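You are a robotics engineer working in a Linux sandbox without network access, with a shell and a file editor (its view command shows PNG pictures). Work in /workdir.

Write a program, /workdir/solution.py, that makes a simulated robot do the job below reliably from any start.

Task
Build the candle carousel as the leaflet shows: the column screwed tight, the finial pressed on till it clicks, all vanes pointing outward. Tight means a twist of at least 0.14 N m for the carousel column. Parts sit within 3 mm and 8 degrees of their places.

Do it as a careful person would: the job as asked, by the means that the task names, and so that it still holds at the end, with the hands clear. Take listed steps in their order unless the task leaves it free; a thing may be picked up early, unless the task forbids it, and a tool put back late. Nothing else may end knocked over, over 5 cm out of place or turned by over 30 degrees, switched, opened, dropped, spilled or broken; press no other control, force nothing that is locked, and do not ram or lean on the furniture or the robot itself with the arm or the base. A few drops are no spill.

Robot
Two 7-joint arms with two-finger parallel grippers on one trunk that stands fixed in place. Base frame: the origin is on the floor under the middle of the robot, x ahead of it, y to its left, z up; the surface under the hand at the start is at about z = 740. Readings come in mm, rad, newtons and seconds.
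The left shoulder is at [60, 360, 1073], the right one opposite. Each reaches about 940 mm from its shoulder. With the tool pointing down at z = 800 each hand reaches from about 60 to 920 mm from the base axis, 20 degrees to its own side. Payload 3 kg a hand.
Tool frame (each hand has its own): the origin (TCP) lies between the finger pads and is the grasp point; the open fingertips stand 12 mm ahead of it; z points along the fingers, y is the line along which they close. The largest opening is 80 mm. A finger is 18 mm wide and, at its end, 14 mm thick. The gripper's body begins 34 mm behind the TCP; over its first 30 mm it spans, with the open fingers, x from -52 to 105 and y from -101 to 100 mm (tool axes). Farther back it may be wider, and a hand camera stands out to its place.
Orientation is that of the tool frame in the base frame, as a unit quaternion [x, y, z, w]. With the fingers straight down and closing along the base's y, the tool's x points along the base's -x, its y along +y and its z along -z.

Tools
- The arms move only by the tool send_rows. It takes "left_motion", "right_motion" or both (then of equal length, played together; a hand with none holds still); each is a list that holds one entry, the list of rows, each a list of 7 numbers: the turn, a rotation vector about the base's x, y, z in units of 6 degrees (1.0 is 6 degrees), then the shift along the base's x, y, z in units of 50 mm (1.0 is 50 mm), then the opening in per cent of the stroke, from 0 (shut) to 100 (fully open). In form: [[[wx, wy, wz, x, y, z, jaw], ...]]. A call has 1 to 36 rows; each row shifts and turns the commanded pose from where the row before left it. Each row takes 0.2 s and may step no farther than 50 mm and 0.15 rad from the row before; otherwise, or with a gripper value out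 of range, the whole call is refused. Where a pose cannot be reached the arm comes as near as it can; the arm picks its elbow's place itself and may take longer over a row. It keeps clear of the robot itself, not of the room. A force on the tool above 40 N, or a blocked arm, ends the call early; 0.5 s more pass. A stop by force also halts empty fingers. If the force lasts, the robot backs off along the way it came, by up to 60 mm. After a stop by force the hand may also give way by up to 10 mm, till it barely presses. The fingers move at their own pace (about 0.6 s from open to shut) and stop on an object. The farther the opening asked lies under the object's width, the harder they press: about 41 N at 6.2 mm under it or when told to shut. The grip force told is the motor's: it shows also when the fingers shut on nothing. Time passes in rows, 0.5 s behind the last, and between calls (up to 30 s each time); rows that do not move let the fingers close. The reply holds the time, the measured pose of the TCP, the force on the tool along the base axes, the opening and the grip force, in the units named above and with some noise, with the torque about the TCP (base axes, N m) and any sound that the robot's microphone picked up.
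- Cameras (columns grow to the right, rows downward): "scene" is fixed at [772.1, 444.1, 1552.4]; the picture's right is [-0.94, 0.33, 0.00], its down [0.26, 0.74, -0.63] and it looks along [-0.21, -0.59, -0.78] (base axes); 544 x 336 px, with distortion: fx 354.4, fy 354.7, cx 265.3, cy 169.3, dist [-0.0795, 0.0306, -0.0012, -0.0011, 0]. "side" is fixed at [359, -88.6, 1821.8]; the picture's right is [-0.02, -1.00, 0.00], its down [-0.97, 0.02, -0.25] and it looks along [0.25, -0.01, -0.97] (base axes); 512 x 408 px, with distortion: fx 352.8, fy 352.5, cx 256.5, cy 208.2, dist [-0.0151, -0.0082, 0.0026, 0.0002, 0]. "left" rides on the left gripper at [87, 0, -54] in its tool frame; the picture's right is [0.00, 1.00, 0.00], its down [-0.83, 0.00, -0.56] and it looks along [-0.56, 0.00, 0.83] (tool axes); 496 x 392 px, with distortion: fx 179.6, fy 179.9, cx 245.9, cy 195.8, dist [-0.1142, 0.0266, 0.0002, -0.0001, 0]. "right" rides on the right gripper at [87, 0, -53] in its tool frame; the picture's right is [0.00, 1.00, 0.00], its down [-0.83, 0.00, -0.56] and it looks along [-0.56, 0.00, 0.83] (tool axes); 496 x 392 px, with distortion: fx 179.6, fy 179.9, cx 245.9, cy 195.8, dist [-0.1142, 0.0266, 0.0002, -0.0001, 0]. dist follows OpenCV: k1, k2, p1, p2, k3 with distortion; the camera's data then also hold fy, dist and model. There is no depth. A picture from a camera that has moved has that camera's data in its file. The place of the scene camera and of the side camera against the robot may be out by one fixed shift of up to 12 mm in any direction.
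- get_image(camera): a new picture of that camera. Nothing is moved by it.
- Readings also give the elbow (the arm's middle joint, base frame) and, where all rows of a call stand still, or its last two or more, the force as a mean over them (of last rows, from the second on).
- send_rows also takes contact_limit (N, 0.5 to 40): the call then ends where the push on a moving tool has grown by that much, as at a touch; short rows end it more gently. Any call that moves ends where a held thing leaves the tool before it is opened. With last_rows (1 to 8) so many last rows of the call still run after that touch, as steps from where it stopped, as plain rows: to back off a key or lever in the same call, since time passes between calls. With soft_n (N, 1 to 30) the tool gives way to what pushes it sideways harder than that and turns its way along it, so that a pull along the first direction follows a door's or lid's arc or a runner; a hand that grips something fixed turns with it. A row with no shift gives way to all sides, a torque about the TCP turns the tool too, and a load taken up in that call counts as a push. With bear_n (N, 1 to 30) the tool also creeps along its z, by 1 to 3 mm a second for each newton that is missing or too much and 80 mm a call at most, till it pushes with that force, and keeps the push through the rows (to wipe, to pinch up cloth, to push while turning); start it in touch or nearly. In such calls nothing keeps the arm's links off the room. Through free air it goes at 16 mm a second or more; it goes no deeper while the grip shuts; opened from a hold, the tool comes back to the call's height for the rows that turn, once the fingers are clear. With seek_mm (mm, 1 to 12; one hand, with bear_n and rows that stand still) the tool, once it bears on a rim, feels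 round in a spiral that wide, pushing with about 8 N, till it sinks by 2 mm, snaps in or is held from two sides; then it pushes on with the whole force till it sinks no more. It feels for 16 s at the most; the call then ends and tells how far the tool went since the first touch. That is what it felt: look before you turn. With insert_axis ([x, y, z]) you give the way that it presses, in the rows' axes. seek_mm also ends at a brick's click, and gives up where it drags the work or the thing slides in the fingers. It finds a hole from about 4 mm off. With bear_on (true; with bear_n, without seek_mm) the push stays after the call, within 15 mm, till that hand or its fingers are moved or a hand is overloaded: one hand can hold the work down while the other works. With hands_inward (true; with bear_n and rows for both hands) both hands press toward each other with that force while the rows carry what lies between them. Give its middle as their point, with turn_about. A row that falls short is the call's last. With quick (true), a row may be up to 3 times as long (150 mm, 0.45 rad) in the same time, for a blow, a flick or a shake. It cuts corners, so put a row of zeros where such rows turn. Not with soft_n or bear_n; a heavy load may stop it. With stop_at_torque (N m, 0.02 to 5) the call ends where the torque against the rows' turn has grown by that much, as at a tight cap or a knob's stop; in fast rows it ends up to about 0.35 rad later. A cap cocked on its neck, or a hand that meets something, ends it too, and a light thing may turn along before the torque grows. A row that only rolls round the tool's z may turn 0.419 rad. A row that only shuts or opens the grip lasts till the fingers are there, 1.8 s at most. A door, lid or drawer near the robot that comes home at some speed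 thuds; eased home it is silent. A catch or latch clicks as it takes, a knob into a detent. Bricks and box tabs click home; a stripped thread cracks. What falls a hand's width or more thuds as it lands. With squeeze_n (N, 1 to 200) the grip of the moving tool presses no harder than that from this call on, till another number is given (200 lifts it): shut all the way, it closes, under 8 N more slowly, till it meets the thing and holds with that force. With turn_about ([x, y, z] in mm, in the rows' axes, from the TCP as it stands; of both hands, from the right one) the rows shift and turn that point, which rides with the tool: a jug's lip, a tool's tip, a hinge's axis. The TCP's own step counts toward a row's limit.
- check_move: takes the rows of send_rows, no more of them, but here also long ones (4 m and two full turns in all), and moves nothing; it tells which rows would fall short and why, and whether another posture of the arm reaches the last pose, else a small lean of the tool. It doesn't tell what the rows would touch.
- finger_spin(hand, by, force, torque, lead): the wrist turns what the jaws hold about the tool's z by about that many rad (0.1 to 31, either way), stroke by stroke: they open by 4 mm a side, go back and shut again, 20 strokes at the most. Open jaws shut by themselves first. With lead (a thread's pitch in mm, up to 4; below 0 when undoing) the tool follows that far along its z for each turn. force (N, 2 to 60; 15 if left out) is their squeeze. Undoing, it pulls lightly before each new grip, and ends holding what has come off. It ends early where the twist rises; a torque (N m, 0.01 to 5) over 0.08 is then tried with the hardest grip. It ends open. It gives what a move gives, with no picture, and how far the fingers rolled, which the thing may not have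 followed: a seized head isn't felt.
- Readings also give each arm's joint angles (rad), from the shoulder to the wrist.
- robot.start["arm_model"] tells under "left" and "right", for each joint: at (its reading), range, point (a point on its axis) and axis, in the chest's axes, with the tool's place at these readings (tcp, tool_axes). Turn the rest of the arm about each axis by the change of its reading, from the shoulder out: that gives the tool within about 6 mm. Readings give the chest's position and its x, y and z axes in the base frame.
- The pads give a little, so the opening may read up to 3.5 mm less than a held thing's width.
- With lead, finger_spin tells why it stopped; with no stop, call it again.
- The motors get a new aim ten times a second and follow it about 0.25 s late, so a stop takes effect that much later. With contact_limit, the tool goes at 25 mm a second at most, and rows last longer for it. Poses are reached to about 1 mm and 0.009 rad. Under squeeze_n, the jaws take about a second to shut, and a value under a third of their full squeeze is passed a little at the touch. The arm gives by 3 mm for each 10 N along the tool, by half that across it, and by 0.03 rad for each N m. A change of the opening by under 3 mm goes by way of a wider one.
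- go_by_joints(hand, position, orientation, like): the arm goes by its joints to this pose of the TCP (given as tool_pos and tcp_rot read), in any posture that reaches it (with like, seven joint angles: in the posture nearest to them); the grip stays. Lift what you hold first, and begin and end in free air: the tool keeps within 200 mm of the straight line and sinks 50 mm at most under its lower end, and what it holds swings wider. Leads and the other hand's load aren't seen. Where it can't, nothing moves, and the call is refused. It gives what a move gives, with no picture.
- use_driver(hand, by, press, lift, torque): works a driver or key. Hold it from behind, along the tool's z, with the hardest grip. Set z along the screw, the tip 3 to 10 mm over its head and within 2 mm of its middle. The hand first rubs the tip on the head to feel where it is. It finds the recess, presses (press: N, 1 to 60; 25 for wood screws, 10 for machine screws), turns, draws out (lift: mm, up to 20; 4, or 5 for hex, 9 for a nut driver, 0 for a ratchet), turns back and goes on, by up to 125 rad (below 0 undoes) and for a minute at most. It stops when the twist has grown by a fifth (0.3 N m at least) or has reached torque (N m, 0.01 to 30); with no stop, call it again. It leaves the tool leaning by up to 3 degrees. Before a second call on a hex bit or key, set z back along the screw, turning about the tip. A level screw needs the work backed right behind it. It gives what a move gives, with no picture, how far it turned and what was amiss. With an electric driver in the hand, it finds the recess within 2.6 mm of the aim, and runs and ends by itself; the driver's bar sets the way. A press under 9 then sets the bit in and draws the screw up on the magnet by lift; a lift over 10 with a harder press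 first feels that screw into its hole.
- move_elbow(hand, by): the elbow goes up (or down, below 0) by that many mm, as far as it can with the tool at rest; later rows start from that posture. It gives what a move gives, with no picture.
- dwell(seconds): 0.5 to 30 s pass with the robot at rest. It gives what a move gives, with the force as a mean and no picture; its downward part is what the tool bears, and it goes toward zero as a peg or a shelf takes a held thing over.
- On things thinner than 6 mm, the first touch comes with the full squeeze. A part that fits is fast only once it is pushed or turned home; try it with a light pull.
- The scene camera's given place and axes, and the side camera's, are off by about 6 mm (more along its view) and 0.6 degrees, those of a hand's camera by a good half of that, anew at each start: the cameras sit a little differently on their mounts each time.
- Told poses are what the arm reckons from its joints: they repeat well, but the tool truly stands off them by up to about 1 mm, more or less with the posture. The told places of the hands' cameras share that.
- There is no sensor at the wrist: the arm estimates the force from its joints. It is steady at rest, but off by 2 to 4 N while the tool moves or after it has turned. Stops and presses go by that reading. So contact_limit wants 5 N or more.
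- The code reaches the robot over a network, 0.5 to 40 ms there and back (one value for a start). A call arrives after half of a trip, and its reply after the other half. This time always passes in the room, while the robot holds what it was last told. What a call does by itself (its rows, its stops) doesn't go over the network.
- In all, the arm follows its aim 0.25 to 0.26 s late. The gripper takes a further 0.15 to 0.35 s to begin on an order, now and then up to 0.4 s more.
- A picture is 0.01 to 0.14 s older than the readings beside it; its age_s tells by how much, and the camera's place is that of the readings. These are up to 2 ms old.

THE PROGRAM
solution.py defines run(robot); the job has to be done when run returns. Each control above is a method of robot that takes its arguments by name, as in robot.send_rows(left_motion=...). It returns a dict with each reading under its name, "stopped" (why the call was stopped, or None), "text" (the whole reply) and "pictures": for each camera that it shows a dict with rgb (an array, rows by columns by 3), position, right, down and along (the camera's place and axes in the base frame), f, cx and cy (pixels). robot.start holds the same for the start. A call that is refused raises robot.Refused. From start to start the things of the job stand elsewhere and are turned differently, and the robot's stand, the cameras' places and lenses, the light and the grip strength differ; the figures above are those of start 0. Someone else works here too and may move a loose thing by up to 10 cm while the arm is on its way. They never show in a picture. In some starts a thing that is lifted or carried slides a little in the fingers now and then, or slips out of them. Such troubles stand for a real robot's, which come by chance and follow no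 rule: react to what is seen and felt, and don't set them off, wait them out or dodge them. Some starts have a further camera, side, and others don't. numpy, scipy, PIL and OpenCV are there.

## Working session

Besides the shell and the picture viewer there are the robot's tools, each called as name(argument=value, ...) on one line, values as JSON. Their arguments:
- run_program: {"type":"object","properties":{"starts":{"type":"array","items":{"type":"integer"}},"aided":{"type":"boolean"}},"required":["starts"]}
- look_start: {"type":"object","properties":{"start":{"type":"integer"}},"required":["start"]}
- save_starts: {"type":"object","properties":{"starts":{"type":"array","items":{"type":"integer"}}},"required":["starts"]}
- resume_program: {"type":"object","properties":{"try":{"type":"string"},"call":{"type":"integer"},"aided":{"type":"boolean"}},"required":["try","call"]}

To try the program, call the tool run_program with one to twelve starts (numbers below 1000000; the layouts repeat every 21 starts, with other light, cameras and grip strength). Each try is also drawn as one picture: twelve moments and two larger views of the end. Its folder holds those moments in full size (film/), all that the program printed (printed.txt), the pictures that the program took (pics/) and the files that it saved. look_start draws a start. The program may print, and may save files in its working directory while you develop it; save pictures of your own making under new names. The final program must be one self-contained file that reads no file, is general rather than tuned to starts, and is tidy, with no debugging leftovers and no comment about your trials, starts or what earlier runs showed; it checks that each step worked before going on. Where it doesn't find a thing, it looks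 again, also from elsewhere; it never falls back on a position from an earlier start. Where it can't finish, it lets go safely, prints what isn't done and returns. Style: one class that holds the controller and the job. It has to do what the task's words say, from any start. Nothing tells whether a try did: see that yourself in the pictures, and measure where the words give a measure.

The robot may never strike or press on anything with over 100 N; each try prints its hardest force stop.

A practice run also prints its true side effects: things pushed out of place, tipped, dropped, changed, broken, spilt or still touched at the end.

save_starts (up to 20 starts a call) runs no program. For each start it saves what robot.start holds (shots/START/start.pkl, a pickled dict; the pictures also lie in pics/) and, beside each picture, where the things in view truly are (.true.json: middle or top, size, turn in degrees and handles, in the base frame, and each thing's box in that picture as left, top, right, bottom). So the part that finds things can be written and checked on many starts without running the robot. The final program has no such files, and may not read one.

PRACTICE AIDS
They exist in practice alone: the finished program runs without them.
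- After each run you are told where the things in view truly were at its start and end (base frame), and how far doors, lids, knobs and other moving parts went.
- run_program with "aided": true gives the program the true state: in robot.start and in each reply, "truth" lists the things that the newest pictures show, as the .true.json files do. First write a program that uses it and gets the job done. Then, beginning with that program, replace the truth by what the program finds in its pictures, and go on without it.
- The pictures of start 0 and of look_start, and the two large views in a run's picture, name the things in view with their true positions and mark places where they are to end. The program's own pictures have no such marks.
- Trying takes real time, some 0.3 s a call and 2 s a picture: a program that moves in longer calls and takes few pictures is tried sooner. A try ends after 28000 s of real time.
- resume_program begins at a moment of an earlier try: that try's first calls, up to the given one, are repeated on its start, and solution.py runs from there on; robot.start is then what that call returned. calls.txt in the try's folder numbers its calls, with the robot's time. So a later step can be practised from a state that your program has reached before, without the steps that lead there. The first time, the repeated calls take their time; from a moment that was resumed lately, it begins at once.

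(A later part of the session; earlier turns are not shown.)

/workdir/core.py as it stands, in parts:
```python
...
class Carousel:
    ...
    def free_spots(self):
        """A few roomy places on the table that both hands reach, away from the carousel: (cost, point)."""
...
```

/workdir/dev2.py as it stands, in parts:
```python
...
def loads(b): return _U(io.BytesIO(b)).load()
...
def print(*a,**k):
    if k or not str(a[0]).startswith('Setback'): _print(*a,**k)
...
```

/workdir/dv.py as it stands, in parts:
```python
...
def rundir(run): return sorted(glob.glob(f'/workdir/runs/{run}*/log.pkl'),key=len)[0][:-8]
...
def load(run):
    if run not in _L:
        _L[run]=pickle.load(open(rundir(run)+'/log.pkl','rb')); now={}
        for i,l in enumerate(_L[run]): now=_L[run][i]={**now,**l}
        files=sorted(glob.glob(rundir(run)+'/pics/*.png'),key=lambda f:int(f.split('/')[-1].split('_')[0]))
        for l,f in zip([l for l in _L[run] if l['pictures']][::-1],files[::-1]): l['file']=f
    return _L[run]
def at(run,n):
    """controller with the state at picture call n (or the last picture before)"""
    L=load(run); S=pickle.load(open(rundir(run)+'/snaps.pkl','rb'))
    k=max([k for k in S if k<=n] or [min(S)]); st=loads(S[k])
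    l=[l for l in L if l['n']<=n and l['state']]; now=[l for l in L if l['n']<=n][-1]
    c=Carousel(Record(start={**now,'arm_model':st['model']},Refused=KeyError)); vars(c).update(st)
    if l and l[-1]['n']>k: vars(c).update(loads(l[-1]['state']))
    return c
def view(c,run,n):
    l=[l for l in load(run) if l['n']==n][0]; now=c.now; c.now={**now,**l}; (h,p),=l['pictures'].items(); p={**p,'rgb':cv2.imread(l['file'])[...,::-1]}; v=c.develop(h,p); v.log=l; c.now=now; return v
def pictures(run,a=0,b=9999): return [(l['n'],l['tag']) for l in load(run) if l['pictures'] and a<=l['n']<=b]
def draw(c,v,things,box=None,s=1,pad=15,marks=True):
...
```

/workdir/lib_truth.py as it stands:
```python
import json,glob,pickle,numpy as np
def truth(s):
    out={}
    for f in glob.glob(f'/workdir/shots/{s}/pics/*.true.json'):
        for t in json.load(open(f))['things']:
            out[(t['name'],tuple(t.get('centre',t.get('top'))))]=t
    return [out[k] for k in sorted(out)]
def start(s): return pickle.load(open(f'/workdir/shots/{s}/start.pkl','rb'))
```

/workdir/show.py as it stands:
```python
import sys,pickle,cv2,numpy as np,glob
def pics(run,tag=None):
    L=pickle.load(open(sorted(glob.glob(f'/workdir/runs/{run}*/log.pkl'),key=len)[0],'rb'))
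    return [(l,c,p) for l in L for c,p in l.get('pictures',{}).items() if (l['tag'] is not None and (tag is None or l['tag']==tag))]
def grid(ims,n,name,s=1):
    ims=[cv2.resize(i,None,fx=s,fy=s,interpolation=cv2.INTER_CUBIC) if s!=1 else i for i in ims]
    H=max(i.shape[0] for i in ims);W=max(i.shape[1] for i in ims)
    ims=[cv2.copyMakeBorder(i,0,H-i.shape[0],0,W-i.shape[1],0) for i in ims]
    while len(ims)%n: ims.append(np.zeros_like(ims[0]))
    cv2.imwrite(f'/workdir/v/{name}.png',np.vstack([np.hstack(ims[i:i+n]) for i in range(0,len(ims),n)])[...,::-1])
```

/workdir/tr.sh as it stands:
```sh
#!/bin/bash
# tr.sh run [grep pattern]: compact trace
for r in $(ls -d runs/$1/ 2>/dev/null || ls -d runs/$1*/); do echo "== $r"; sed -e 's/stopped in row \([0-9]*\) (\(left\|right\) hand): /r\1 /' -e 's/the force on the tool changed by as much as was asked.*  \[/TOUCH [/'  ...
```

```bash
cd /workdir && ./tr.sh 022_start3 . 170 | awk '$1<=480' | grep -v settled
```

```text
   0 0 survey
  16 23 locate base 3 0.91/0.92 moved [0.1 -0.2 0.1] err [-0.4 -0.4 0.5] tilt 0/0
  16 23 vane[600 38 751] 0.85 vane[837 -420 751] 0.86 vane[430 -487 751] 0.86 vane[595 -527 751] 0.85 vane[646 -327 765] 0.91 vane[727 -294 765] 0.34
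  16 23 make_room
  16 23 set_aside vane[600 38 751]
  17 55 take left vane[600 38 751] (array([4., -7., 20.]), 40, 51)1.5
  20 61 locate vane 1 0.91/0.91 moved [0.7 0.9 -0. ] err [0.4 0.5 -0.3] tilt 90/90
  24 65 locate vane 2 0.85/0.83 moved [0.1 -0.2 0. ] err [0.5 0.3 -0.2] tilt 90/90
  26 69 put_down left
  32 78 set_aside vane[646 -327 765]
  33 84 take right vane[646 -327 765] (array([-2., -1., 40.]), 14, 27)2.1
  36 90 locate vane 1 0.83/0.83 moved [-0.4 0.8 -0. ] err [-0.2 0.8 -0.1] tilt 2/2
  40 95 locate vane 2 0.83/0.82 moved [0.1 0.1 -0. ] err [-0.1 0.9 -0.1] tilt 2/2
  42 99 put_down right
  44 105 ! go_by_joints stopped (right hand): the held thing left the tool; the commanded pose is now the measured [642.6 -169.8 866.7] F [1.0, 2.3, -0.8]
  44 105 SETBACK the vane slipped out
  46 107 make_room
  46 107 search vane[674 -180 762]
  55 136 -> vane[696 -210 795] 4 T 0.70 err [-0.1 0.4 -0.4] tilt 166/166
  55 136 set_aside vane[696 -210 795]
  55 136 take right vane[696 -210 795] (array([-4., -0., 26.]), 13, 26)2.0
  62 149 locate vane 3 0.54/0.63 moved [0.1 -1.3 -1.2] err [-0. -0.9 -1.6] tilt 167/166
  66 154 MISSED vane 4 0.48/0.25 moved [0. 0. 0.] err [-1. -1.9 -1.6] tilt 167/166
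  72 157 locate vane 3 0.56/0.62 moved [-0.6 0.9 1. ] err [-0.7 0. -0.6] tilt 166/166
  76 162 MISSED vane 4 0.49/0.23 moved [0. 0. 0.] err [-1.7 -1. -0.6] tilt 166/166
  77 163 SETBACK the fingers don't get round the vane
  79 165 make_room
  79 165 search vane[695 -210 794]
  88 187 -> vane[696 -210 794] 4 T 0.70 err [-0.5 -0. -0.7] tilt 167/166
  88 187 set_aside vane[696 -210 794]
  88 187 take right vane[696 -210 794] (array([-3., 0., 24.]), 13, 26)2.1
  95 201 locate vane 3 0.58/0.64 moved [0.1 -0.9 -1. ] err [-0.4 -0.9 -1.7] tilt 166/166
  99 206 MISSED vane 4 0.52/0.35 moved [0. 0. 0.] err [-1.4 -1.9 -1.7] tilt 166/166
 105 209 locate vane 3 0.61/0.64 moved [-0.1 0.3 0.6] err [-0.5 -0.6 -1.1] tilt 166/166
 109 214 MISSED vane 4 0.55/0.36 moved [0. 0. 0.] err [-1.5 -0.6 -1.1] tilt 166/166
 110 215 SETBACK the fingers don't get round the vane
 113 219 mount holder
 113 219 take right holder[697 26 746] ('top', 0.0, 1, 0)0.9
 116 223 locate holder 1 0.91/0.91 moved [0.2 0.4 -0. ] err [-1. 0. 0.5] tilt 0/0
 120 228 locate holder 2 0.89/0.86 moved [0.1 0.1 -0. ] err [-0.9 0.1 0.5] tilt 0/0
 122 231 insert right holder
 130 238 hold right 0.81 op 42.9 off [-0.2 -0. 0.4] [-0. -0.1 0. ] err [-0.7 0.5 -0.3] tilt 0/0
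 130 238 locate base 3 0.55/0.52 moved [0.5 0.6 -0.5] err [0. 0.2 -0. ] tilt 0/0
 134 244 pressed True short [1.4 3.9 22.1] z 779.3 F [-0.8, 0.1, 3.4]
 135 244 hold right 0.14 op 43.0 off [-0.2 -0. 0.4] [-0. -0.1 0. ] err [-0.4 1. -2.2] tilt 1/23
 137 245 hold right 0.17 op 43.0 off [-0.2 -0. 0.4] [-0. -0.1 0. ] err [-0.3 0.5 -1.7] tilt 1/23
 140 248 pressed True short [-0.8 -0.3 25.2] z 782.4 F [-1.1, -1.5, 3.9]
 141 248 hold right 0.16 op 43.0 off [-0.2 -0. 0.4] [-0. -0.1 0. ] err [-0.8 0.7 -2.1] tilt 0/23
 143 250 hold right 0.20 op 43.0 off [-0.2 -0. 0.4] [-0. -0.1 0. ] err [-0.4 0.8 -1.6] tilt 0/23
 150 256 pressed True short [-0.2 0.7 25.2] z 782.4 F [-2.4, -0.6, 1.5]
 151 256 hold right 0.15 op 43.0 off [-0.2 -0. 0.4] [-0. -0.1 0. ] err [-0.9 1.1 -2.1] tilt 0/23
 153 257 hold right 0.20 op 43.0 off [-0.2 -0. 0.4] [-0. -0.1 0. ] err [-0.1 0.6 -1.7] tilt 1/23
 158 262 pressed True short [-0.5 -0. 25.5] z 782.7 F [0.7, 1.2, 0.3]
 159 262 hold right 0.16 op 43.0 off [-0.2 -0. 0.4] [-0. -0.1 0. ] err [-0.2 0.3 -1.8] tilt 0/23
 161 264 hold right 0.19 op 43.0 off [-0.2 -0. 0.4] [-0. -0.1 0. ] err [-0.7 0.1 -2.2] tilt 0/23
 164 267 pressed True short [0.3 0.7 25. ] z 782.2 F [2.9, 1.2, 0.9]
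 165 267 hold right 0.20 op 43.0 off [-0.2 -0. 0.4] [-0. -0.1 0. ] err [-0.8 0.4 -2.3] tilt 0/23
 167 268 hold right 0.19 op 43.0 off [-0.2 -0. 0.4] [-0. -0.1 0. ] err [-0.1 0.8 -2.1] tilt 0/23
 174 272 hold right 0.14 op 43.0 off [-0.2 -0. 0.4] [-0. -0.1 0. ] err [-0.5 0.5 -2.4] tilt 0/23
 174 272 locate base 3 0.63/0.66 moved [-0.3 0.1 -0.5] err [-0.2 0.3 -0.5] tilt 0/0
 178 277 pressed True short [1.2 1.1 23. ] z 779.7 F [-1.4, 0.2, 4.9]
 179 277 hold right 0.19 op 43.0 off [-0.2 -0. 0.4] [-0. -0.1 0. ] err [-0.4 0.9 -1.8] tilt 0/25
 181 279 hold right 0.18 op 43.0 off [-0.2 -0. 0.4] [-0. -0.1 0. ] err [-0.4 1. -2.1] tilt 0/25
 183 281 pressed True short [-1.3 -1.1 24.9] z 781.6 F [-0.5, -1.9, 0.5]
 184 281 hold right 0.18 op 43.0 off [-0.2 -0. 0.4] [-0. -0.1 0. ] err [-0.8 0.5 -1.9] tilt 0/24
 186 282 hold right 0.21 op 43.0 off [-0.2 -0. 0.4] [-0. -0.1 0. ] err [0.1 0.6 -2.2] tilt 1/24
 189 286 pressed True short [-0.2 0. 23.9] z 780.6 F [0.8, 5.5, -1.3]
 190 286 hold right 0.17 op 43.0 off [-0.2 -0. 0.4] [-0. -0.1 0. ] err [-0.9 0.8 -1.9] tilt 0/25
 192 287 hold right 0.20 op 43.0 off [-0.2 -0. 0.4] [-0. -0.1 0. ] err [-0.6 0.7 -2.1] tilt 0/25
 194 289 pressed True short [0.1 0.2 24.6] z 781.3 F [0.2, 1.7, 2.9]
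 195 289 hold right 0.15 op 43.0 off [-0.2 -0. 0.4] [-0. -0.1 0. ] err [-0.9 0.9 -2.2] tilt 0/24
 197 291 hold right 0.15 op 43.0 off [-0.2 -0. 0.4] [-0. -0.1 0. ] err [-0.7 0.5 -2.3] tilt 0/24
 200 294 pressed True short [0.3 0.5 25. ] z 781.7 F [1.8, -0.4, 1.0]
 201 294 hold right 0.18 op 43.0 off [-0.2 -0. 0.4] [-0. -0.1 0. ] err [-0.7 0.9 -1.8] tilt 0/25
 203 295 hold right 0.17 op 43.0 off [-0.2 -0. 0.4] [-0. -0.1 0. ] err [-0.8 0.9 -1.9] tilt 0/25
 210 299 hold right 0.14 op 43.0 off [-0.2 -0. 0.4] [-0. -0.1 0. ] err [-0.5 0.4 -2.3] tilt 1/24
 210 299 locate base 3 0.63/0.60 moved [-0.1 0. -0.2] err [-0.4 0.3 -0.6] tilt 0/0
 214 304 pressed True short [0.8 -0.7 18.3] z 774.8 F [0.1, 2.1, 0.6]
 215 304 hold right 0.14 op 43.0 off [-0.2 -0. 0.4] [-0. -0.1 0. ] err [-0.2 0.3 -2.7] tilt 1/38
 217 306 hold right 0.13 op 43.0 off [-0.2 -0. 0.4] [-0. -0.1 0. ] err [-0.9 0.5 -2.4] tilt 0/38
 220 309 pressed True short [-0.5 0.1 15.5] z 772.0 F [0.3, 0.1, 0.3]
 221 309 hold right 0.13 op 43.0 off [-0.2 -0. 0.4] [-0. -0.1 0. ] err [-0.2 0.7 -2.5] tilt 0/38
 223 310 hold right 0.15 op 43.0 off [-0.2 -0. 0.4] [-0. -0.1 0. ] err [0.2 0.5 -2.4] tilt 0/38
 227 314 pressed True short [0.1 -0.2 13.8] z 770.3 F [1.9, 2.0, 1.7]
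 228 314 hold right 0.13 op 43.0 off [-0.2 -0. 0.4] [-0. -0.1 0. ] err [-0.2 0.5 -3.2] tilt 0/38
 230 316 hold right 0.13 op 43.0 off [-0.2 -0. 0.4] [-0. -0.1 0. ] err [-0.2 1.3 -3. ] tilt 0/38
 232 318 pressed True short [0.3 0.5 15.2] z 771.7 F [1.0, -0.6, 1.3]
 233 318 hold right 0.11 op 43.0 off [-0.2 -0. 0.4] [-0. -0.1 0. ] err [-0.2 0.8 -2.8] tilt 0/39
 235 319 hold right 0.14 op 43.0 off [-0.2 -0. 0.4] [-0. -0.1 0. ] err [-0.6 0.6 -2.8] tilt 0/39
 239 324 pressed True short [0.6 0. 12.3] z 768.8 F [3.2, 0.3, 1.6]
 240 324 hold right 0.10 op 43.0 off [-0.2 -0. 0.4] [-0. -0.1 0. ] err [-0.8 0.8 -2.7] tilt 0/38
 242 325 hold right 0.14 op 43.0 off [-0.2 -0. 0.4] [-0. -0.1 0. ] err [-0.4 0.7 -3. ] tilt 0/38
 243 326 SETBACK the holder doesn't go into its place
 244 327 put_down right
 249 336 mount holder
 249 336 search holder[381 220 755]
 256 349 -> holder[383 217 746] 2 0.87 err [0.3 0.9 0.5] tilt 0/0
 257 354 take right holder[405 118 746] ('top', 0.0, 1, 0)0.1
 261 360 locate holder 1 0.94/0.94 moved [0.3 0.3 -0. ] err [0.3 -0.1 0.5] tilt 0/0
 265 364 locate holder 2 0.92/0.91 moved [-0.1 -0.2 -0. ] err [0.2 -0.3 0.5] tilt 0/0
 267 367 insert right holder
 275 376 hold right 0.90 op 42.4 off [0.3 0. 0.2] [-0. -0.1 0. ] err [-0.8 1. -0.9] tilt 0/1
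 275 376 locate base 3 0.67/0.70 moved [0. -0. -0.2] err [-0.3 0.3 -0.8] tilt 0/0
 279 381 pressed True short [0.2 0.6 10.4] z 766.6 F [1.2, -1.5, -1.3]
 280 381 hold right 0.09 op 42.4 off [0.3 0. 0.2] [-0. -0.1 0. ] err [-1.2 1.7 -1.9] tilt 0/26
 282 383 hold right 0.14 op 42.4 off [0.3 0. 0.2] [-0. -0.1 0. ] err [-1.4 1.4 -1.3] tilt 0/26
 288 388 pressed True short [0.7 -0.2 10.2] z 766.4 F [-0.6, -0.7, 0.9]
 289 388 hold right 0.12 op 42.4 off [0.3 0. 0.2] [-0. -0.1 0. ] err [-0.8 1.5 -2.1] tilt 0/25
 291 390 hold right 0.14 op 42.4 off [0.3 0. 0.2] [-0. -0.1 0. ] err [-1. 1.7 -2.2] tilt 0/25
 294 393 pressed True short [-0.3 0.3 10.4] z 766.6 F [-1.6, 0.6, 2.9]
 295 393 hold right 0.12 op 42.4 off [0.3 0. 0.2] [-0. -0.1 0. ] err [-1.2 1.3 -1.9] tilt 0/26
 297 394 hold right 0.15 op 42.4 off [0.3 0. 0.2] [-0. -0.1 0. ] err [-1.3 0.9 -1.5] tilt 0/26
 299 397 pressed True short [-0. 0. 10.4] z 766.6 F [1.1, -0.1, 2.0]
 300 397 hold right 0.10 op 42.4 off [0.3 0. 0.2] [-0. -0.1 0. ] err [-1.4 1.2 -1.9] tilt 0/26
 302 398 hold right 0.17 op 42.4 off [0.3 0. 0.2] [-0. -0.1 0. ] err [-0.5 1. -1.9] tilt 0/26
 305 401 pressed True short [0.5 -0.6 10.3] z 766.5 F [1.5, 1.3, 0.5]
 306 401 hold right 0.12 op 42.4 off [0.3 0. 0.2] [-0. -0.1 0. ] err [-0.5 0.9 -2. ] tilt 0/25
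 308 403 hold right 0.19 op 42.4 off [0.3 0. 0.2] [-0. -0.1 0. ] err [-0.8 1.4 -2.4] tilt 0/25
 315 406 hold right 0.10 op 42.4 off [0.3 0. 0.2] [-0. -0.1 0. ] err [-0.9 1. -1.9] tilt 0/26
 315 406 locate base 3 0.70/0.71 moved [-0.2 0. -0. ] err [-0.5 0.3 -0.8] tilt 0/0
 320 413 pressed True short [0.6 -0.2 10.5] z 766.6 F [-1.0, -0.9, -0.2]
 321 413 hold right 0.11 op 42.4 off [0.3 0. 0.2] [-0. -0.1 0. ] err [-1.2 0.8 -1.9] tilt 0/26
 323 414 hold right 0.13 op 42.4 off [0.3 0. 0.2] [-0. -0.1 0. ] err [-1.2 0.8 -2. ] tilt 0/26
 325 416 pressed True short [-0.2 0.1 10.2] z 766.3 F [-1.5, -1.8, 0.0]
 326 416 hold right 0.12 op 42.4 off [0.3 0. 0.2] [-0. -0.1 0. ] err [-0.5 1.5 -2.2] tilt 1/25
 328 418 hold right 0.18 op 42.4 off [0.3 0. 0.2] [-0. -0.1 0. ] err [-0.7 1.4 -2.3] tilt 1/25
 333 422 pressed True short [0.2 0.3 10.4] z 766.5 F [-1.8, -1.2, 1.8]
 334 422 hold right 0.13 op 42.4 off [0.3 0. 0.2] [-0. -0.1 0. ] err [-1. 1.8 -2. ] tilt 0/26
 336 424 hold right 0.19 op 42.4 off [0.3 0. 0.2] [-0. -0.1 0. ] err [-1.3 1.8 -2. ] tilt 0/26
 338 426 pressed True short [-0.1 -0.3 10.5] z 766.6 F [0.7, 0.4, 2.2]
 339 426 hold right 0.10 op 42.4 off [0.3 0. 0.2] [-0. -0.1 0. ] err [-1.4 1.6 -1.9] tilt 1/25
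 341 428 hold right 0.17 op 42.4 off [0.3 0. 0.2] [-0. -0.1 0. ] err [-1.1 1.8 -2. ] tilt 1/25
 344 431 pressed True short [0.3 0.5 10.6] z 766.7 F [-0.5, -0.5, 0.2]
 345 431 hold right 0.11 op 42.4 off [0.3 0. 0.2] [-0. -0.1 0. ] err [-0.8 0.9 -1.8] tilt 0/26
 347 433 hold right 0.17 op 42.4 off [0.3 0. 0.2] [-0. -0.1 0. ] err [-1.1 0.8 -1.9] tilt 0/26
 354 437 hold right 0.10 op 42.4 off [0.3 0. 0.2] [-0. -0.1 0. ] err [-1.1 1.5 -2.3] tilt 0/25
 354 437 locate base 3 0.69/0.71 moved [0.3 -0.2 0. ] err [-0.3 0.1 -0.8] tilt 0/0
 358 442 pressed True short [0.1 0. 10.3] z 766.5 F [0.1, -0.8, 0.3]
 359 442 hold right 0.16 op 42.4 off [0.3 0. 0.2] [-0. -0.1 0. ] err [-0.9 1.4 -2. ] tilt 0/25
 361 444 hold right 0.14 op 42.4 off [0.3 0. 0.2] [-0. -0.1 0. ] err [-1. 1.6 -1.8] tilt 0/25
 365 448 pressed True short [-0.3 0.1 10.1] z 766.3 F [0.5, -0.5, 0.9]
 366 448 hold right 0.09 op 42.4 off [0.3 0. 0.2] [-0. -0.1 0. ] err [-1.2 1.1 -2.2] tilt 0/26
 368 449 hold right 0.13 op 42.4 off [0.3 0. 0.2] [-0. -0.1 0. ] err [-1.4 1.4 -1.4] tilt 0/26
 370 452 pressed True short [0.2 0.2 10.1] z 766.3 F [2.3, -0.4, 1.3]
 371 452 hold right 0.15 op 42.4 off [0.3 0. 0.2] [-0. -0.1 0. ] err [-0.7 1.5 -2.2] tilt 0/26
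 373 453 hold right 0.15 op 42.4 off [0.3 0. 0.2] [-0. -0.1 0. ] err [-0.7 1.4 -2.2] tilt 0/26
 375 456 pressed True short [0.1 0.1 10.2] z 766.4 F [-0.1, -3.6, 2.3]
 376 456 hold right 0.13 op 42.4 off [0.3 0. 0.2] [-0. -0.1 0. ] err [-1.1 1.4 -2.1] tilt 0/25
 378 458 hold right 0.13 op 42.4 off [0.3 0. 0.2] [-0. -0.1 0. ] err [-0.5 1.1 -1.5] tilt 0/25
 380 460 pressed True short [0. -0.4 10.1] z 766.3 F [0.3, -1.7, 2.0]
 381 460 hold right 0.12 op 42.4 off [0.3 0. 0.2] [-0. -0.1 0. ] err [-1.5 1.1 -2.2] tilt 0/26
 383 462 hold right 0.16 op 42.4 off [0.3 0. 0.2] [-0. -0.1 0. ] err [-1.4 1.1 -1.9] tilt 0/26
 384 464 SETBACK the holder doesn't go into its place
 385 464 put_down right
 390 473 mount holder
 390 473 search holder[380 60 753]
 394 478 -> holder[384 61 746] 2 0.87 err [-0.7 -0.1 0.5] tilt 0/0
 394 478 take right holder[384 61 746] ('top', 0.0, 1, 0)-0.2
 397 483 locate holder 1 0.92/0.92 moved [0.1 0.4 -0. ] err [-0.6 0.3 0.5] tilt 0/0
 401 487 locate holder 2 0.90/0.89 moved [-0. 0.3 -0. ] err [-0.6 0.7 0.5] tilt 0/0
 403 491 insert right holder
 411 497 hold right 0.88 op 42.6 off [0.2 -0. -0. ] [0. 0. 0.] err [-1.1 1.1 -0.4] tilt 0/0
 411 497 locate base 3 0.69/0.72 moved [-0.1 0.1 -0.1] err [-0.4 0.3 -0.9] tilt 0/0
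 419 505 pressed True short [1. -0.4 6.9] z 763.0 F [-1.8, -0.8, 3.4]
 420 505 hold right 0.33 op 42.6 off [0.2 -0. -0. ] [0. 0. 0.] err [-0.4 0.6 -0.5] tilt 0/0
 422 507 hold right 0.43 op 42.6 off [0.2 -0. -0. ] [0. 0. 0.] err [-0.5 0.8 -0.5] tilt 0/0
 426 511 pressed True short [0.1 0.1 3.6] z 759.7 F [1.1, 0.3, 1.3]
 427 511 hold right 0.49 op 42.6 off [0.2 -0. -0. ] [0. 0. 0.] err [-0.6 0.3 0.2] tilt 0/0
 427 511 confirm right holder
 432 515 locate base 2 0.82/0.80 moved [0. 0. 0.1] err [-0.4 0.3 -0.8] tilt 0/0
 432 515 locate holder 2 0.85/0.88 moved [-0.3 0.4 0. ] err [-0.7 0.4 -0.4] tilt 1/0
 432 515 mount holder
 432 515 take right holder[597 212 746] ('top', 0.0, 1, 0)0.7
 435 521 locate holder 1 0.93/0.93 moved [-0. 0.7 -0. ] err [-0.2 0.8 0.5] tilt 0/0
 439 525 locate holder 2 0.88/0.84 moved [-0.1 0. -0. ] err [-0.3 0.8 0.5] tilt 0/0
 441 528 insert right holder
 449 535 hold right 0.79 op 43.0 off [0.3 0. 0.5] [0. 0.1 0. ] err [-1. 0.6 0.4] tilt 0/0
 449 535 locate base 3 0.90/0.92 moved [0.1 -0. -0.1] err [-0.3 0.2 -0.9] tilt 0/0
 453 540 pressed True short [0.4 0.1 3.8] z 760.1 F [1.5, 1.3, -0.7]
 454 540 hold right 0.75 op 43.0 off [0.2 -0. 0. ] [0. 0.2 0. ] err [-0.8 0.5 0.1] tilt 0/0
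 454 540 confirm right holder
 459 544 locate base 2 0.96/0.97 moved [-0.1 0. -0.1] err [-0.4 0.3 -1. ] tilt 0/0
 459 544 locate holder 2 0.93/0.94 moved [0.4 -0.4 0. ] err [-0.9 0.2 -0.4] tilt 1/0
 459 544 mount holder
 459 544 take right holder[383 217 746] ('top', 0.0, 1, 0)0.8
 462 549 locate holder 1 0.90/0.90 moved [-0.3 -0.4 0. ] err [0. 0.5 0.5] tilt 0/0
 466 554 locate holder 2 0.89/0.89 moved [-0.3 -0.1 0. ] err [-0.3 0.5 0.5] tilt 0/0
 468 557 insert right holder
 470 561 ! go_by_joints stopped (right hand): the held thing left the tool; the commanded pose is now the measured [559.4 -151.9 826.4] F [-0.2, -4.2, 0.5]
 470 561 SETBACK the holder slipped out
 472 564 mount holder
 472 564 search holder[559 -152 747]
```

```bash
cd /workdir && cat > a.py <<'E'
from dv import *
run='022_start3'
print(pictures(run,40,135))
ims=[]
for n in [n for n,t in pictures(run,46,56)][:4]+[n for n,t in pictures(run,122,131)][:2]:
    c=at(run,n); v=view(c,run,n); ims.append(draw(c,v,[],None,1))
grid(ims,3,'a')
for n in (30,46,113,130,250,400,470):
    l=[l for l in load(run) if l['n']==n][0]
    print(n,[(x['name'][-6:],x['centre'],x.get('tilt')) for x in l['truth'] if 'vane' in x['name'] and 'hub' not in x['name']])
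E
python3 a.py
```

```text
[(40, 'make_room/set_aside/take'), (48, 'make_room/search'), (50, 'make_room/search'), (52, 'make_room/search'), (55, 'make_room/search'), (58, 'make_room/set_aside/take'), (60, 'make_room/set_aside/take'), (62, 'make_room/set_aside/take'), (66, 'make_room/set_aside/take'), (68, 'make_room/set_aside/take'), (70, 'make_room/set_aside/take'), (72, 'make_room/set_aside/take'), (76, 'make_room/set_aside/take'), (81, 'make_room/search'), (84, 'make_room/search'), (86, 'make_room/search'), (88, 'make_room/search'), (91, 'make_room/set_aside/take'), (93, 'make_room/set_aside/take'), (95, 'make_room/set_aside/take'), (99, 'make_room/set_aside/take'), (101, 'make_room/set_aside/take'), (103, 'make_room/set_aside/take'), (105, 'make_room/set_aside/take'), (109, 'make_room/set_aside/take'), (116, 'mount/take'), (120, 'mount/take'), (125, 'mount/insert'), (127, 'mount/insert'), (129, 'mount/insert'), (130, 'mount/insert'), (135, 'mount/insert')]
30 [('e vane', [646.0, -327.0, 765.0], 2), ('e vane', [696.0, -328.0, 765.0], 2), ('e vane', [510.0, 129.0, 750.0], 89), ('e vane', [594.0, -527.0, 751.0], 90), ('e vane', [837.0, -419.0, 751.0], 90), ('e vane', [430.0, -487.0, 751.0], 90)]
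46 [('e vane', [696.0, -210.0, 795.0], 166), ('e vane', [702.0, -199.0, 785.0], 10), ('e vane', [510.0, 130.0, 751.0], 90), ('e vane', [594.0, -527.0, 751.0], 90), ('e vane', [837.0, -419.0, 751.0], 90), ('e vane', [430.0, -487.0, 751.0], 90)]
113 [('e vane', [696.0, -211.0, 795.0], 166), ('e vane', [703.0, -200.0, 785.0], 10), ('e vane', [510.0, 130.0, 751.0], 90), ('e vane', [594.0, -527.0, 751.0], 90), ('e vane', [837.0, -419.0, 751.0], 90), ('e vane', [430.0, -487.0, 751.0], 90)]
130 [('e vane', [696.0, -211.0, 795.0], 166), ('e vane', [703.0, -200.0, 785.0], 10), ('e vane', [510.0, 130.0, 751.0], 90), ('e vane', [594.0, -527.0, 751.0], 90), ('e vane', [837.0, -419.0, 751.0], 90), ('e vane', [430.0, -487.0, 751.0], 90)]
250 [('e vane', [700.0, -226.0, 794.0], 166), ('e vane', [706.0, -213.0, 784.0], 9), ('e vane', [510.0, 130.0, 751.0], 90), ('e vane', [594.0, -527.0, 751.0], 90), ('e vane', [837.0, -419.0, 751.0], 90), ('e vane', [430.0, -487.0, 751.0], 90)]
400 [('e vane', [704.0, -235.0, 793.0], 166), ('e vane', [708.0, -219.0, 783.0], 9), ('e vane', [510.0, 130.0, 751.0], 90), ('e vane', [594.0, -527.0, 751.0], 90), ('e vane', [837.0, -419.0, 751.0], 90), ('e vane', [430.0, -487.0, 751.0], 90)]
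470 [('e vane', [704.0, -235.0, 793.0], 166), ('e vane', [708.0, -219.0, 783.0], 9), ('e vane', [510.0, 130.0, 751.0], 90), ('e vane', [594.0, -527.0, 751.0], 90), ('e vane', [837.0, -419.0, 751.0], 90), ('e vane', [430.0, -487.0, 751.0], 90)]
```

View /workdir/v/a.png

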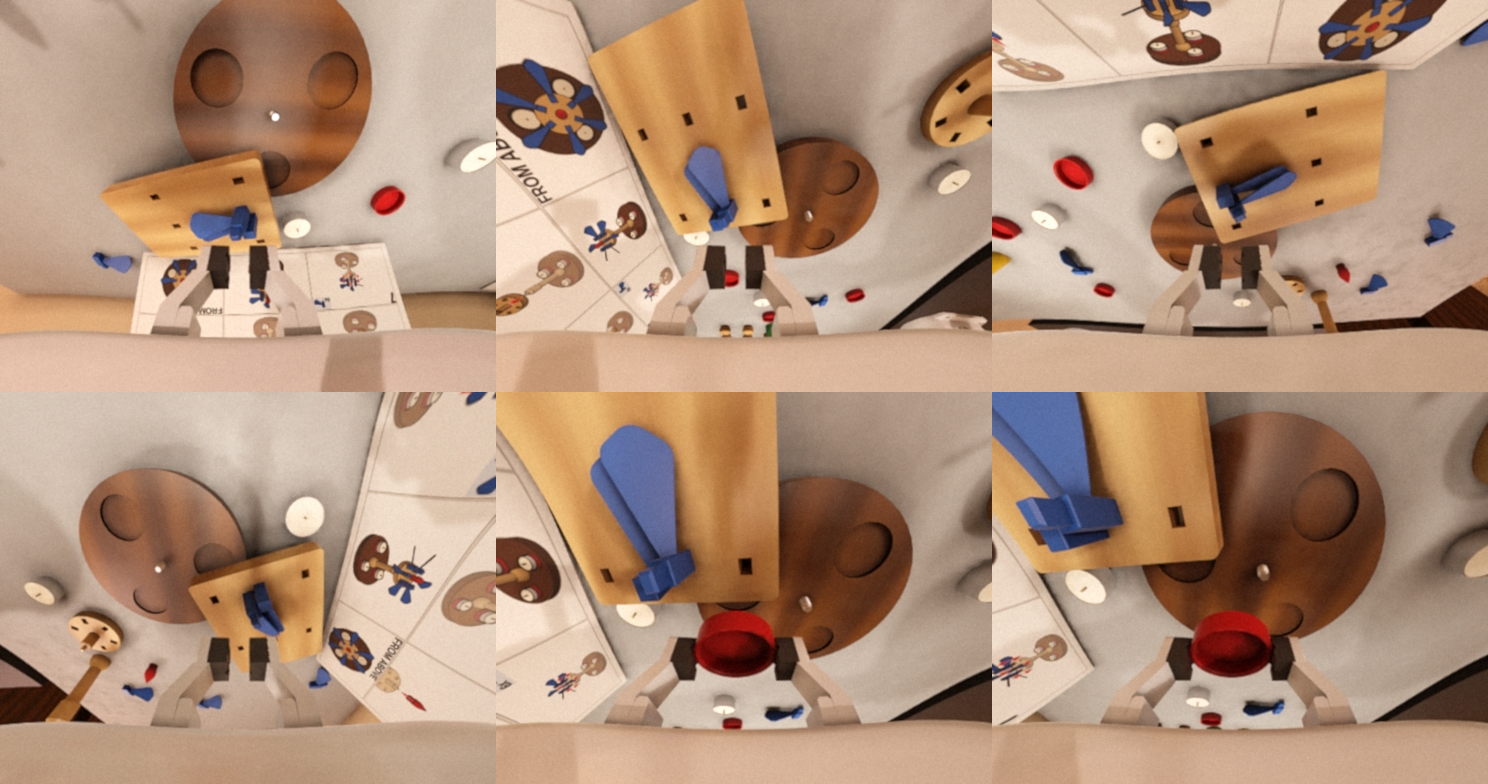

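```bash
cd /workdir; ./tr.sh 022_start8 . 150 | grep -B3 -A0 "doesn't sit"; ./tr.sh 022_start1 . 150 | grep -B3 "doesn't sit" ; ./tr.sh 022_start13 . 150 | grep -B4 -E "column doesn't sit|base isn't"; ./tr.sh 022_start15 . 150 | awk '$1>=120 && $1<=520' | grep -B5 -A6 "was stopped"
```

```text
 476 617 confirm right vane
 480 621 locate hub 1 0.93/0.93 moved [-0.4 -0.2 0.1] err [-0.2 -0.9 -0.4] tilt 0/0
 480 621 locate vane 1 0.77/0.77 moved [-2.2 -2.8 -0. ] err [-2.3 -4. 0.7] tilt 0/4
 480 621 SETBACK the vane doesn't sit in its place
--
 549 726 confirm right vane
 552 729 locate hub 1 0.91/0.91 moved [0.2 0.3 0.1] err [-0.1 -0.8 -0.3] tilt 0/1
 552 729 locate vane 1 0.66/0.66 moved [-2.5 -3.1 -0. ] err [-3.5 -3.9 1.5] tilt 1/4
 552 729 SETBACK the vane doesn't sit in its place
--
 627 844 confirm right vane
 630 847 locate hub 1 0.90/0.90 moved [-0.1 0.3 0. ] err [-0.1 0. -0.3] tilt 1/1
 630 847 locate vane 1 0.72/0.72 moved [-2.4 -3.1 -0. ] err [-3.1 -4.6 0.8] tilt 1/4
 630 847 SETBACK the vane doesn't sit in its place
--
 698 955 confirm right vane
 701 958 locate hub 1 0.92/0.92 moved [0.7 0.3 0. ] err [-0.7 -1. -0.2] tilt 1/2
 701 958 locate vane 1 0.66/0.66 moved [-2.9 -3.3 -0. ] err [-2.9 -5. 1.7] tilt 1/4
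 701 958 SETBACK the vane doesn't sit in its place
--
 791 1104 confirm right vane
 794 1107 locate hub 1 0.85/0.85 moved [0.3 0.6 0. ] err [0.1 -0.9 -0.2] tilt 1/1
 794 1107 locate vane 1 0.72/0.72 moved [-2.8 -3.9 -0. ] err [-2.9 -4.8 1.7] tilt 2/3
 794 1107 SETBACK the vane doesn't sit in its place
 851 1071 confirm right vane
 856 1074 locate hub 2 0.76/0.81 moved [-0.4 0.4 -0. ] err [-0.2 0.9 -0.5] tilt 0/0
 856 1074 locate vane 2 0.67/0.84 moved [-2.4 -3.7 -0.1] err [-0.6 -0.3 1.3] tilt 3/4
 856 1074 SETBACK the vane doesn't sit in its place
 112 162 locate holder 2 0.90/0.84 moved [0.2 0. 0. ] err [-0.2 -0.2 0.5] tilt 0/0
 114 166 insert left holder
 122 172 hold left 0.65 op 43.2 off [0.2 0. -0. ] [0. 0.1 -0. ] err [0.6 0.4 -0.2] tilt 0/0
 122 172 MISSED base 3 0.62/0.36 moved [0. 0. 0.] err [0.3 -1.5 -0.2] tilt 0/0
 122 172 SETBACK the base isn't where it was
--
 388 470 locate base 1 0.83/0.83 moved [0.5 -0.2 0. ] err [-0.3 0.3 -0.5] tilt 0/0
 389 471 confirm right column
 394 474 locate base 2 0.79/0.78 moved [-0.8 -0.7 -0. ] err [-1.1 -0.4 -0.6] tilt 0/0
 394 474 locate column 2 0.85/0.85 moved [-0.1 0.4 -2.6] err [-1.2 -0. -3.7] tilt 0/0
 394 474 SETBACK the column doesn't sit in its place
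 254 325 settled [0.1 0.1 0.6]
 257 332 rolled 4.4 z 878.6 -1.1 F 11.0 tz 0.01 [(758.0, -74.0), (838.0, -32.0)]
 261 336 locate base 1 0.63/0.63 moved [-0.3 -0.1 0.1] err [-1. -0.9 -0.8] tilt 0/0
 262 337 settled [-0.1 -0.1 0.6]
 263 339 ! send_rows r1 the held thing left the tool; the commanded pose is now the [607.7 -178.7 878.4] F [0.3, 0.5, 1.1]
 263 339 SETBACK the right hand was stopped: r1 the held thing left the tool; the commanded pose is now the measured one
 265 342 mount hub
 265 342 regrip column[607 -179 823]
 265 342 take right column[607 -179 823] ('top', 0.0, 1, 0)1.1
 268 346 locate column 1 0.84/0.84 moved [1.5 0.3 4.2] err [0.7 -0.4 -0.1] tilt 0/0
 272 351 locate column 2 0.80/0.77 moved [-0. 0. 0.6] err [0.7 -0.4 0.4] tilt 0/0
 273 353 screw right column
--
 344 402 rolled 0.3 z 873.4 -0.1 F 17.2 tz -0.12 [(758.0, -74.0), (837.0, 158.0)]
 345 402 locate base 1 0.84/0.84 moved [-0.1 -0. -0. ] err [0.5 -0.7 -0.6] tilt 0/0
 349 407 locate base 1 0.83/0.83 moved [-0.7 -0. -0. ] err [-0.2 -0.7 -0.7] tilt 0/0
 350 408 settled [-0.2 -0.3 0.9]
 351 410 ! send_rows r1 the held thing left the tool; the commanded pose is now the [607.2 -179.3 875.7] F [0.6, 1.4, -0.3]
 351 410 SETBACK the right hand was stopped: r1 the held thing left the tool; the commanded pose is now the measured one
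 353 412 mount hub
 353 412 regrip column[609 -179 828]
 353 412 take right column[609 -179 828] ('top', 0.0, 1, 0)0.9
 356 415 locate column 1 0.82/0.82 moved [-0.3 0.1 -2.5] err [1. -0.3 -0.9] tilt 0/0
 360 419 locate column 2 0.76/0.71 moved [-0. -0.1 0.3] err [1. -0.4 -0.6] tilt 0/0
 361 421 screw right column
--
 392 441 rolled 0.3 z 875.9 -0.1 F 15.4 tz -0.12 [(758.0, -74.0), (836.0, -101.0)]
 393 441 locate base 1 0.83/0.83 moved [-0.2 -0.1 0. ] err [0.4 -0.4 -0.5] tilt 0/0
 397 447 locate base 1 0.82/0.82 moved [0.1 -0.4 -0. ] err [0.5 -0.7 -0.6] tilt 0/0
 401 450 settled [-0. -0.3 0.2]
 402 452 ! send_rows r1 the held thing left the tool; the commanded pose is now the [607.5 -179.4 876.3] F [-0.1, -0.7, 0.2]
 402 452 SETBACK the right hand was stopped: r1 the held thing left the tool; the commanded pose is now the measured one
 404 454 mount hub
 404 454 regrip column[610 -179 826]
 404 454 take right column[610 -179 826] ('top', 0.0, 1, 0)0.5
 407 458 locate column 1 0.72/0.72 moved [-0.6 -0.6 -1.4] err [1. -1. -0.9] tilt 0/0
 411 463 locate column 2 0.63/0.61 moved [-0.6 1.2 -2.9] err [0.4 0.2 -3.8] tilt 0/0
 413 464 locate column 3 0.62/0.61 moved [-0. -0.4 0.3] err [0.3 -0.2 -3.5] tilt 0/0
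--
 487 524 rolled 0.3 z 873.8 -0.8 F 3.7 tz -0.28 [(758.0, -74.0), (835.0, -72.0)]
 488 524 locate base 1 0.91/0.91 moved [-0. 0. -0.] err [-0.2 -0.5 -0.5] tilt 0/0
 492 528 locate base 1 0.79/0.79 moved [-0.5 -0.7 -0. ] err [0.3 -0.2 -0.5] tilt 0/0
 493 528 settled [0.1 0.3 0.6]
 494 530 ! send_rows r1 the held thing left the tool; the commanded pose is now the [606.8 -180.3 876.3] F [0.1, -0.7, -0.2]
 494 530 SETBACK the right hand was stopped: r1 the held thing left the tool; the commanded pose is now the measured one
 496 533 mount hub
 496 533 regrip column[607 -180 822]
 496 533 take right column[607 -180 822] ('top', 0.0, 1, 0)0.5
 499 537 locate column 1 0.82/0.82 moved [1.6 -1. 1.7] err [1.7 -0.6 -0.8] tilt 0/0
 503 541 locate column 2 0.78/0.73 moved [-0.5 0.2 0. ] err [1.3 -0.4 -0.7] tilt 0/0
 504 543 screw right column
```

```bash
cd /workdir && for s in 3 5 15 8; do ./tr.sh 022_start$s . 170 | grep -v settled | grep -B5 -A3 "vane slipped out" | awk '$1>300'; echo; done
```

```text
1028 1174 take right vane[509 129 751] ('ends', 0, 1, 0)1.6
1033 1187 locate vane 1 0.92/0.92 moved [-0.1 0.1 -0. ] err [-1. -0.6 -0.4] tilt 90/90
1037 1191 locate vane 2 0.86/0.80 moved [0.2 0.1 -0.1] err [-0.8 -0.5 -0.5] tilt 90/90
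1039 1194 pass_on right blade
1042 1201 ! go_by_joints stopped (right hand): the held thing left the tool; the commanded pose is now the measured [454.8 98.3 823. ] F [-1.1, -1.3, -0.1]
1042 1201 SETBACK the vane slipped out
1044 1204 mount vane
1044 1204 search vane[458 124 771]
1050 1215 -> vane[394 188 751] 2 0.90 err [-0.4 -0.4 -0.3] tilt 90/90
1200 1425 take left vane[452 115 840] ('blade', 0.0, -1, 0)1.3
1207 1432 locate vane 3 0.85/0.92 moved [0.4 0.5 0.3] err [-0.5 -0. 0.8] tilt 89/90
1211 1436 locate vane 4 0.83/0.79 moved [-0. -0.3 -0.3] err [-0.5 -0.2 0.6] tilt 89/90
1214 1441 pass_on left top
1216 1444 hold left 0.00 op 0.0 off [-0. 0. -1.1] [-0. -0. 0.] err [-58.8 116.2 28. ] tilt 45/96
1216 1444 SETBACK the vane slipped out
1218 1447 mount vane
1218 1447 search vane[450 119 779]
1224 1460 -> vane[509 4 751] 2 0.94 err [0.4 0.3 -0.3] tilt 90/90
1373 1666 take right vane[713 -232 781] (array([24., 7., 48.]), 65, 77)4.1
1381 1682 locate vane 3 0.89/0.92 moved [-0.6 -0.2 1.3] err [0.2 0.1 -0.4] tilt 8/9
1385 1686 locate vane 4 0.91/0.94 moved [0.1 0.1 -0.6] err [0.3 0.3 -1. ] tilt 8/9
1387 1694 put_down right
1388 1699 ! go_by_joints stopped (right hand): the held thing left the tool; the commanded pose is now the measured [707.7 -148. 972. ] F [-0.8, 0.0, -0.2]
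1388 1699 SETBACK the vane slipped out
1390 1702 mount vane
1390 1702 search vane[700 -152 757]
1397 1718 -> vane[712 -136 788] 3 T 0.84 err [-0.6 0.8 -0.8] tilt 23/25

 698 842 take right vane[570 -609 751] ('ends', 0, 1, 0)2.4
 702 850 locate vane 1 0.80/0.80 moved [-0.5 0.2 -0. ] err [0.1 0.4 -0.3] tilt 90/90
 706 854 locate vane 2 0.77/0.73 moved [-0.1 -0.1 -0.1] err [-0. 0.2 -0.4] tilt 90/90
 708 858 pass_on right blade
 710 868 ! go_by_joints stopped (right hand): the held thing left the tool; the commanded pose is now the measured thud [382.4 -116.7 1031.8] F [-0.8, 0.5, -0.2]
 710 868 SETBACK the vane slipped out
 712 870 mount vane
 712 870 search vane[382 -91 772]
 716 877 -> vane[387 -78 751] 2 0.90 err [0.2 -0.2 -0.3] tilt 90/90
 850 1051 take right vane[874 -586 751] (array([31., -9., 25.]), 75, 80)6.7
 854 1065 locate vane 1 0.87/0.87 moved [-0.8 -0.8 -0. ] err [0.4 0.2 -0.4] tilt 89/90
 858 1069 locate vane 2 0.82/0.79 moved [-0.1 -0.1 -0.1] err [0.3 0.1 -0.5] tilt 88/90
 860 1072 put_down right
 862 1078 ! go_by_joints stopped (right hand): the held thing left the tool; the commanded pose is now the measured thud [787.4 -352.6 997.3] F [0.1, 1.3, 4.3]
 862 1078 SETBACK the vane slipped out
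 864 1081 mount vane
 864 1081 search vane[785 -346 753]
 870 1090 -> vane[729 -197 751] 2 0.82 err [0.3 -0.3 -0.3] tilt 90/90

 597 657 take left vane[453 75 837] ('blade', 0.0, -1, 0)1.5
 604 664 locate vane 3 0.74/0.79 moved [-0.4 -0.5 0. ] err [0.2 -1.1 0.2] tilt 88/88
 608 669 locate vane 4 0.72/0.67 moved [-0.2 0.1 0. ] err [0.3 -1.2 0.2] tilt 88/88
 611 674 pass_on left top
 612 678 ! go_by_joints stopped (left hand): the held thing left the tool; the commanded pose is now the measured [451. 94.4 853.9] F [-3.1, -3.8, -0.6]
 612 678 SETBACK the vane slipped out
 614 680 mount vane
 614 680 search vane[450 80 779]
 620 691 -> vane[456 -41 751] 2 0.81 err [-0.1 0.1 -0.3] tilt 90/90
 840 992 take left vane[382 15 839] ('blade', 0.0, -1, 0)1.4
 847 1000 locate vane 3 0.78/0.82 moved [-1.1 -0.7 -0.1] err [0. -0.2 0.4] tilt 91/91
 851 1005 locate vane 4 0.75/0.69 moved [0.2 -0.1 -0.2] err [0.1 -0.3 0.3] tilt 91/91
 854 1009 pass_on left top
 856 1013 hold left 0.06 op 1.1 off [0.1 0. 0. ] [-0. -0.3 0. ] err [-5.9 2.9 -47.1] tilt 45/50
 856 1013 SETBACK the vane slipped out
 858 1016 mount vane
 858 1016 search vane[380 20 779]
 863 1026 -> vane[425 -81 751] 2 0.84 err [0.7 -0.4 -0.3] tilt 90/90

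 837 1187 take left vane[382 5 839] ('blade', 0.0, 1, 0)1.5
 844 1194 locate vane 3 0.94/0.93 moved [-0.3 0.2 0.3] err [-0.5 -0.2 -0.5] tilt 90/90
 848 1199 locate vane 4 0.94/0.95 moved [0.1 -0. 0. ] err [-0.4 -0.1 -0.5] tilt 90/90
 851 1203 pass_on left top
 852 1210 ! go_by_joints stopped (left hand): the held thing left the tool; the commanded pose is now the measured [387.6 13.7 856.8] F [-1.3, -1.5, 0.0]
 852 1210 SETBACK the vane slipped out
 854 1212 mount vane
 854 1212 search vane[381 -6 780]
 859 1222 -> vane[367 -143 751] 2 0.86 err [0. 0.2 -0.3] tilt 90/90
```

```bash
cd /workdir && cat > a.py <<'E'
from dv import *
for s in (1,3,4,5,8,9,10,12,13,14,15,16):
    run='022_start%d'%s
    c=at(run,300)
    L=load(run)
    S=pickle.load(open(rundir(run)+'/snaps.pkl','rb')); ks=sorted(S); st=loads(S[ks[min(10,len(ks)-1)]]); vars(c).update(st); c.held={'left':None,'right':None}
    print(s,c.table.min(0)[:2],c.table.max(0)[:2],len(c.clutter),[(round(a,1),*map(int,b[:2])) for a,b in c.free_spots()])
E
python3 a.py; for s in 1 10; do ./tr.sh 022_start$s 'take.*(blade|top.*\)[0-9])' | grep vane | head -8; done
```

```text
1 [ 270. -730.] [1070.  670.] 2120 [(np.float64(0.4), 380, -210), (np.float64(0.5), 380, -140), (np.float64(0.6), 500, 60), (np.float64(0.6), 380, 260), (np.float64(0.8), 560, 100)]
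3 [ 220. -730.] [1070.  670.] 1727 [(np.float64(0.0), 380, 60), (np.float64(0.0), 380, 130), (np.float64(0.0), 380, 200), (np.float64(0.7), 380, -10), (np.float64(0.8), 380, 270)]
4 [ 320. -780.] [1070.  670.] 2409 [(np.float64(0.0), 380, -30), (np.float64(0.0), 380, 40), (np.float64(0.0), 380, 110), (np.float64(0.0), 380, 180), (np.float64(0.0), 450, -30)]
5 [ 270. -830.] [1070.  670.] 2750 [(np.float64(0.0), 380, 60), (np.float64(0.0), 380, 130), (np.float64(0.0), 380, 200), (np.float64(0.0), 450, 40), (np.float64(0.0), 450, 110)]
8 [ 320. -730.] [1070.  670.] 1934 [(np.float64(0.0), 380, -210), (np.float64(0.0), 380, -140), (np.float64(0.0), 380, -70), (np.float64(0.0), 380, 210), (np.float64(0.0), 440, -30)]
9 [ 220. -740.] [1070.  670.] 1700 [(np.float64(0.0), 490, 130), (np.float64(0.8), 560, 140), (np.float64(1.0), 380, -50), (np.float64(1.0), 530, 70), (np.float64(1.2), 500, 200)]
10 [ 220. -800.] [1070.  670.] 2135 [(np.float64(0.0), 380, 0), (np.float64(0.0), 380, 70), (np.float64(0.0), 450, 50), (np.float64(0.0), 460, 120), (np.float64(0.0), 520, 80)]
12 [ 320. -730.] [1070.  670.] 1861 [(np.float64(0.0), 380, -20), (np.float64(0.0), 380, 180), (np.float64(0.2), 380, -180), (np.float64(0.2), 380, -90), (np.float64(0.5), 380, 250)]
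13 [ 220. -730.] [1070.  670.] 1681 [(np.float64(0.7), 540, 150), (np.float64(0.7), 380, 10), (np.float64(1.2), 560, 80), (np.float64(1.3), 380, -60), (np.float64(1.4), 380, -220)]
14 [ 220. -780.] [1070.  670.] 2145 [(np.float64(0.4), 380, 70), (np.float64(0.4), 550, 120), (np.float64(1.0), 580, 50), (np.float64(1.2), 620, 110), (np.float64(1.3), 380, 0)]
15 [ 230. -780.] [1070.  670.] 2056 [(np.float64(0.0), 380, 0), (np.float64(0.0), 380, 70), (np.float64(0.0), 380, 140), (np.float64(0.0), 380, 210), (np.float64(0.0), 450, 70)]
16 [ 270. -730.] [1070.  670.] 1943 [(np.float64(0.0), 380, 190), (np.float64(0.5), 450, 210), (np.float64(0.6), 380, 260), (np.float64(0.6), 380, -260), (np.float64(0.7), 550, 140)]
 463 581 take left vane[502 65 840] ('blade', 0.0, -1, 0)1.2
 479 601 take right vane[501 69 832] ('top', 0.0, 1, 0)1.1
 533 666 take left vane[382 -25 838] ('blade', 0.0, -1, 0)1.3
 549 686 take right vane[381 -21 832] ('top', 0.0, 1, 0)1.2
 598 748 take left vane[383 -5 840] ('blade', 0.0, -1, 0)1.3
 616 768 take right vane[452 79 831] ('top', 0.0, 1, 0)1.1
 666 832 take left vane[377 -5 840] ('blade', 0.0, 1, 0)1.3
 682 852 take right vane[450 80 869] ('top', 0.0, 1, 0)1.1
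 453 553 take left vane[452 55 840] ('blade', 0.0, -1, 0)1.2
 469 573 take right vane[452 58 831] ('top', 0.0, 1, 0)1.0
 521 646 take left vane[452 55 839] ('blade', 0.0, -1, 0)1.3
 537 665 take right vane[452 57 829] ('top', 0.0, 1, 0)1.0
 588 743 take left vane[452 54 839] ('blade', 0.0, -1, 0)1.2
 604 762 take right vane[452 58 830] ('top', 0.0, 1, 0)1.0
 653 829 take left vane[382 5 840] ('blade', 0.0, -1, 0)1.3
 669 848 take right vane[450 60 834] ('top', 0.0, 1, 0)1.1
```

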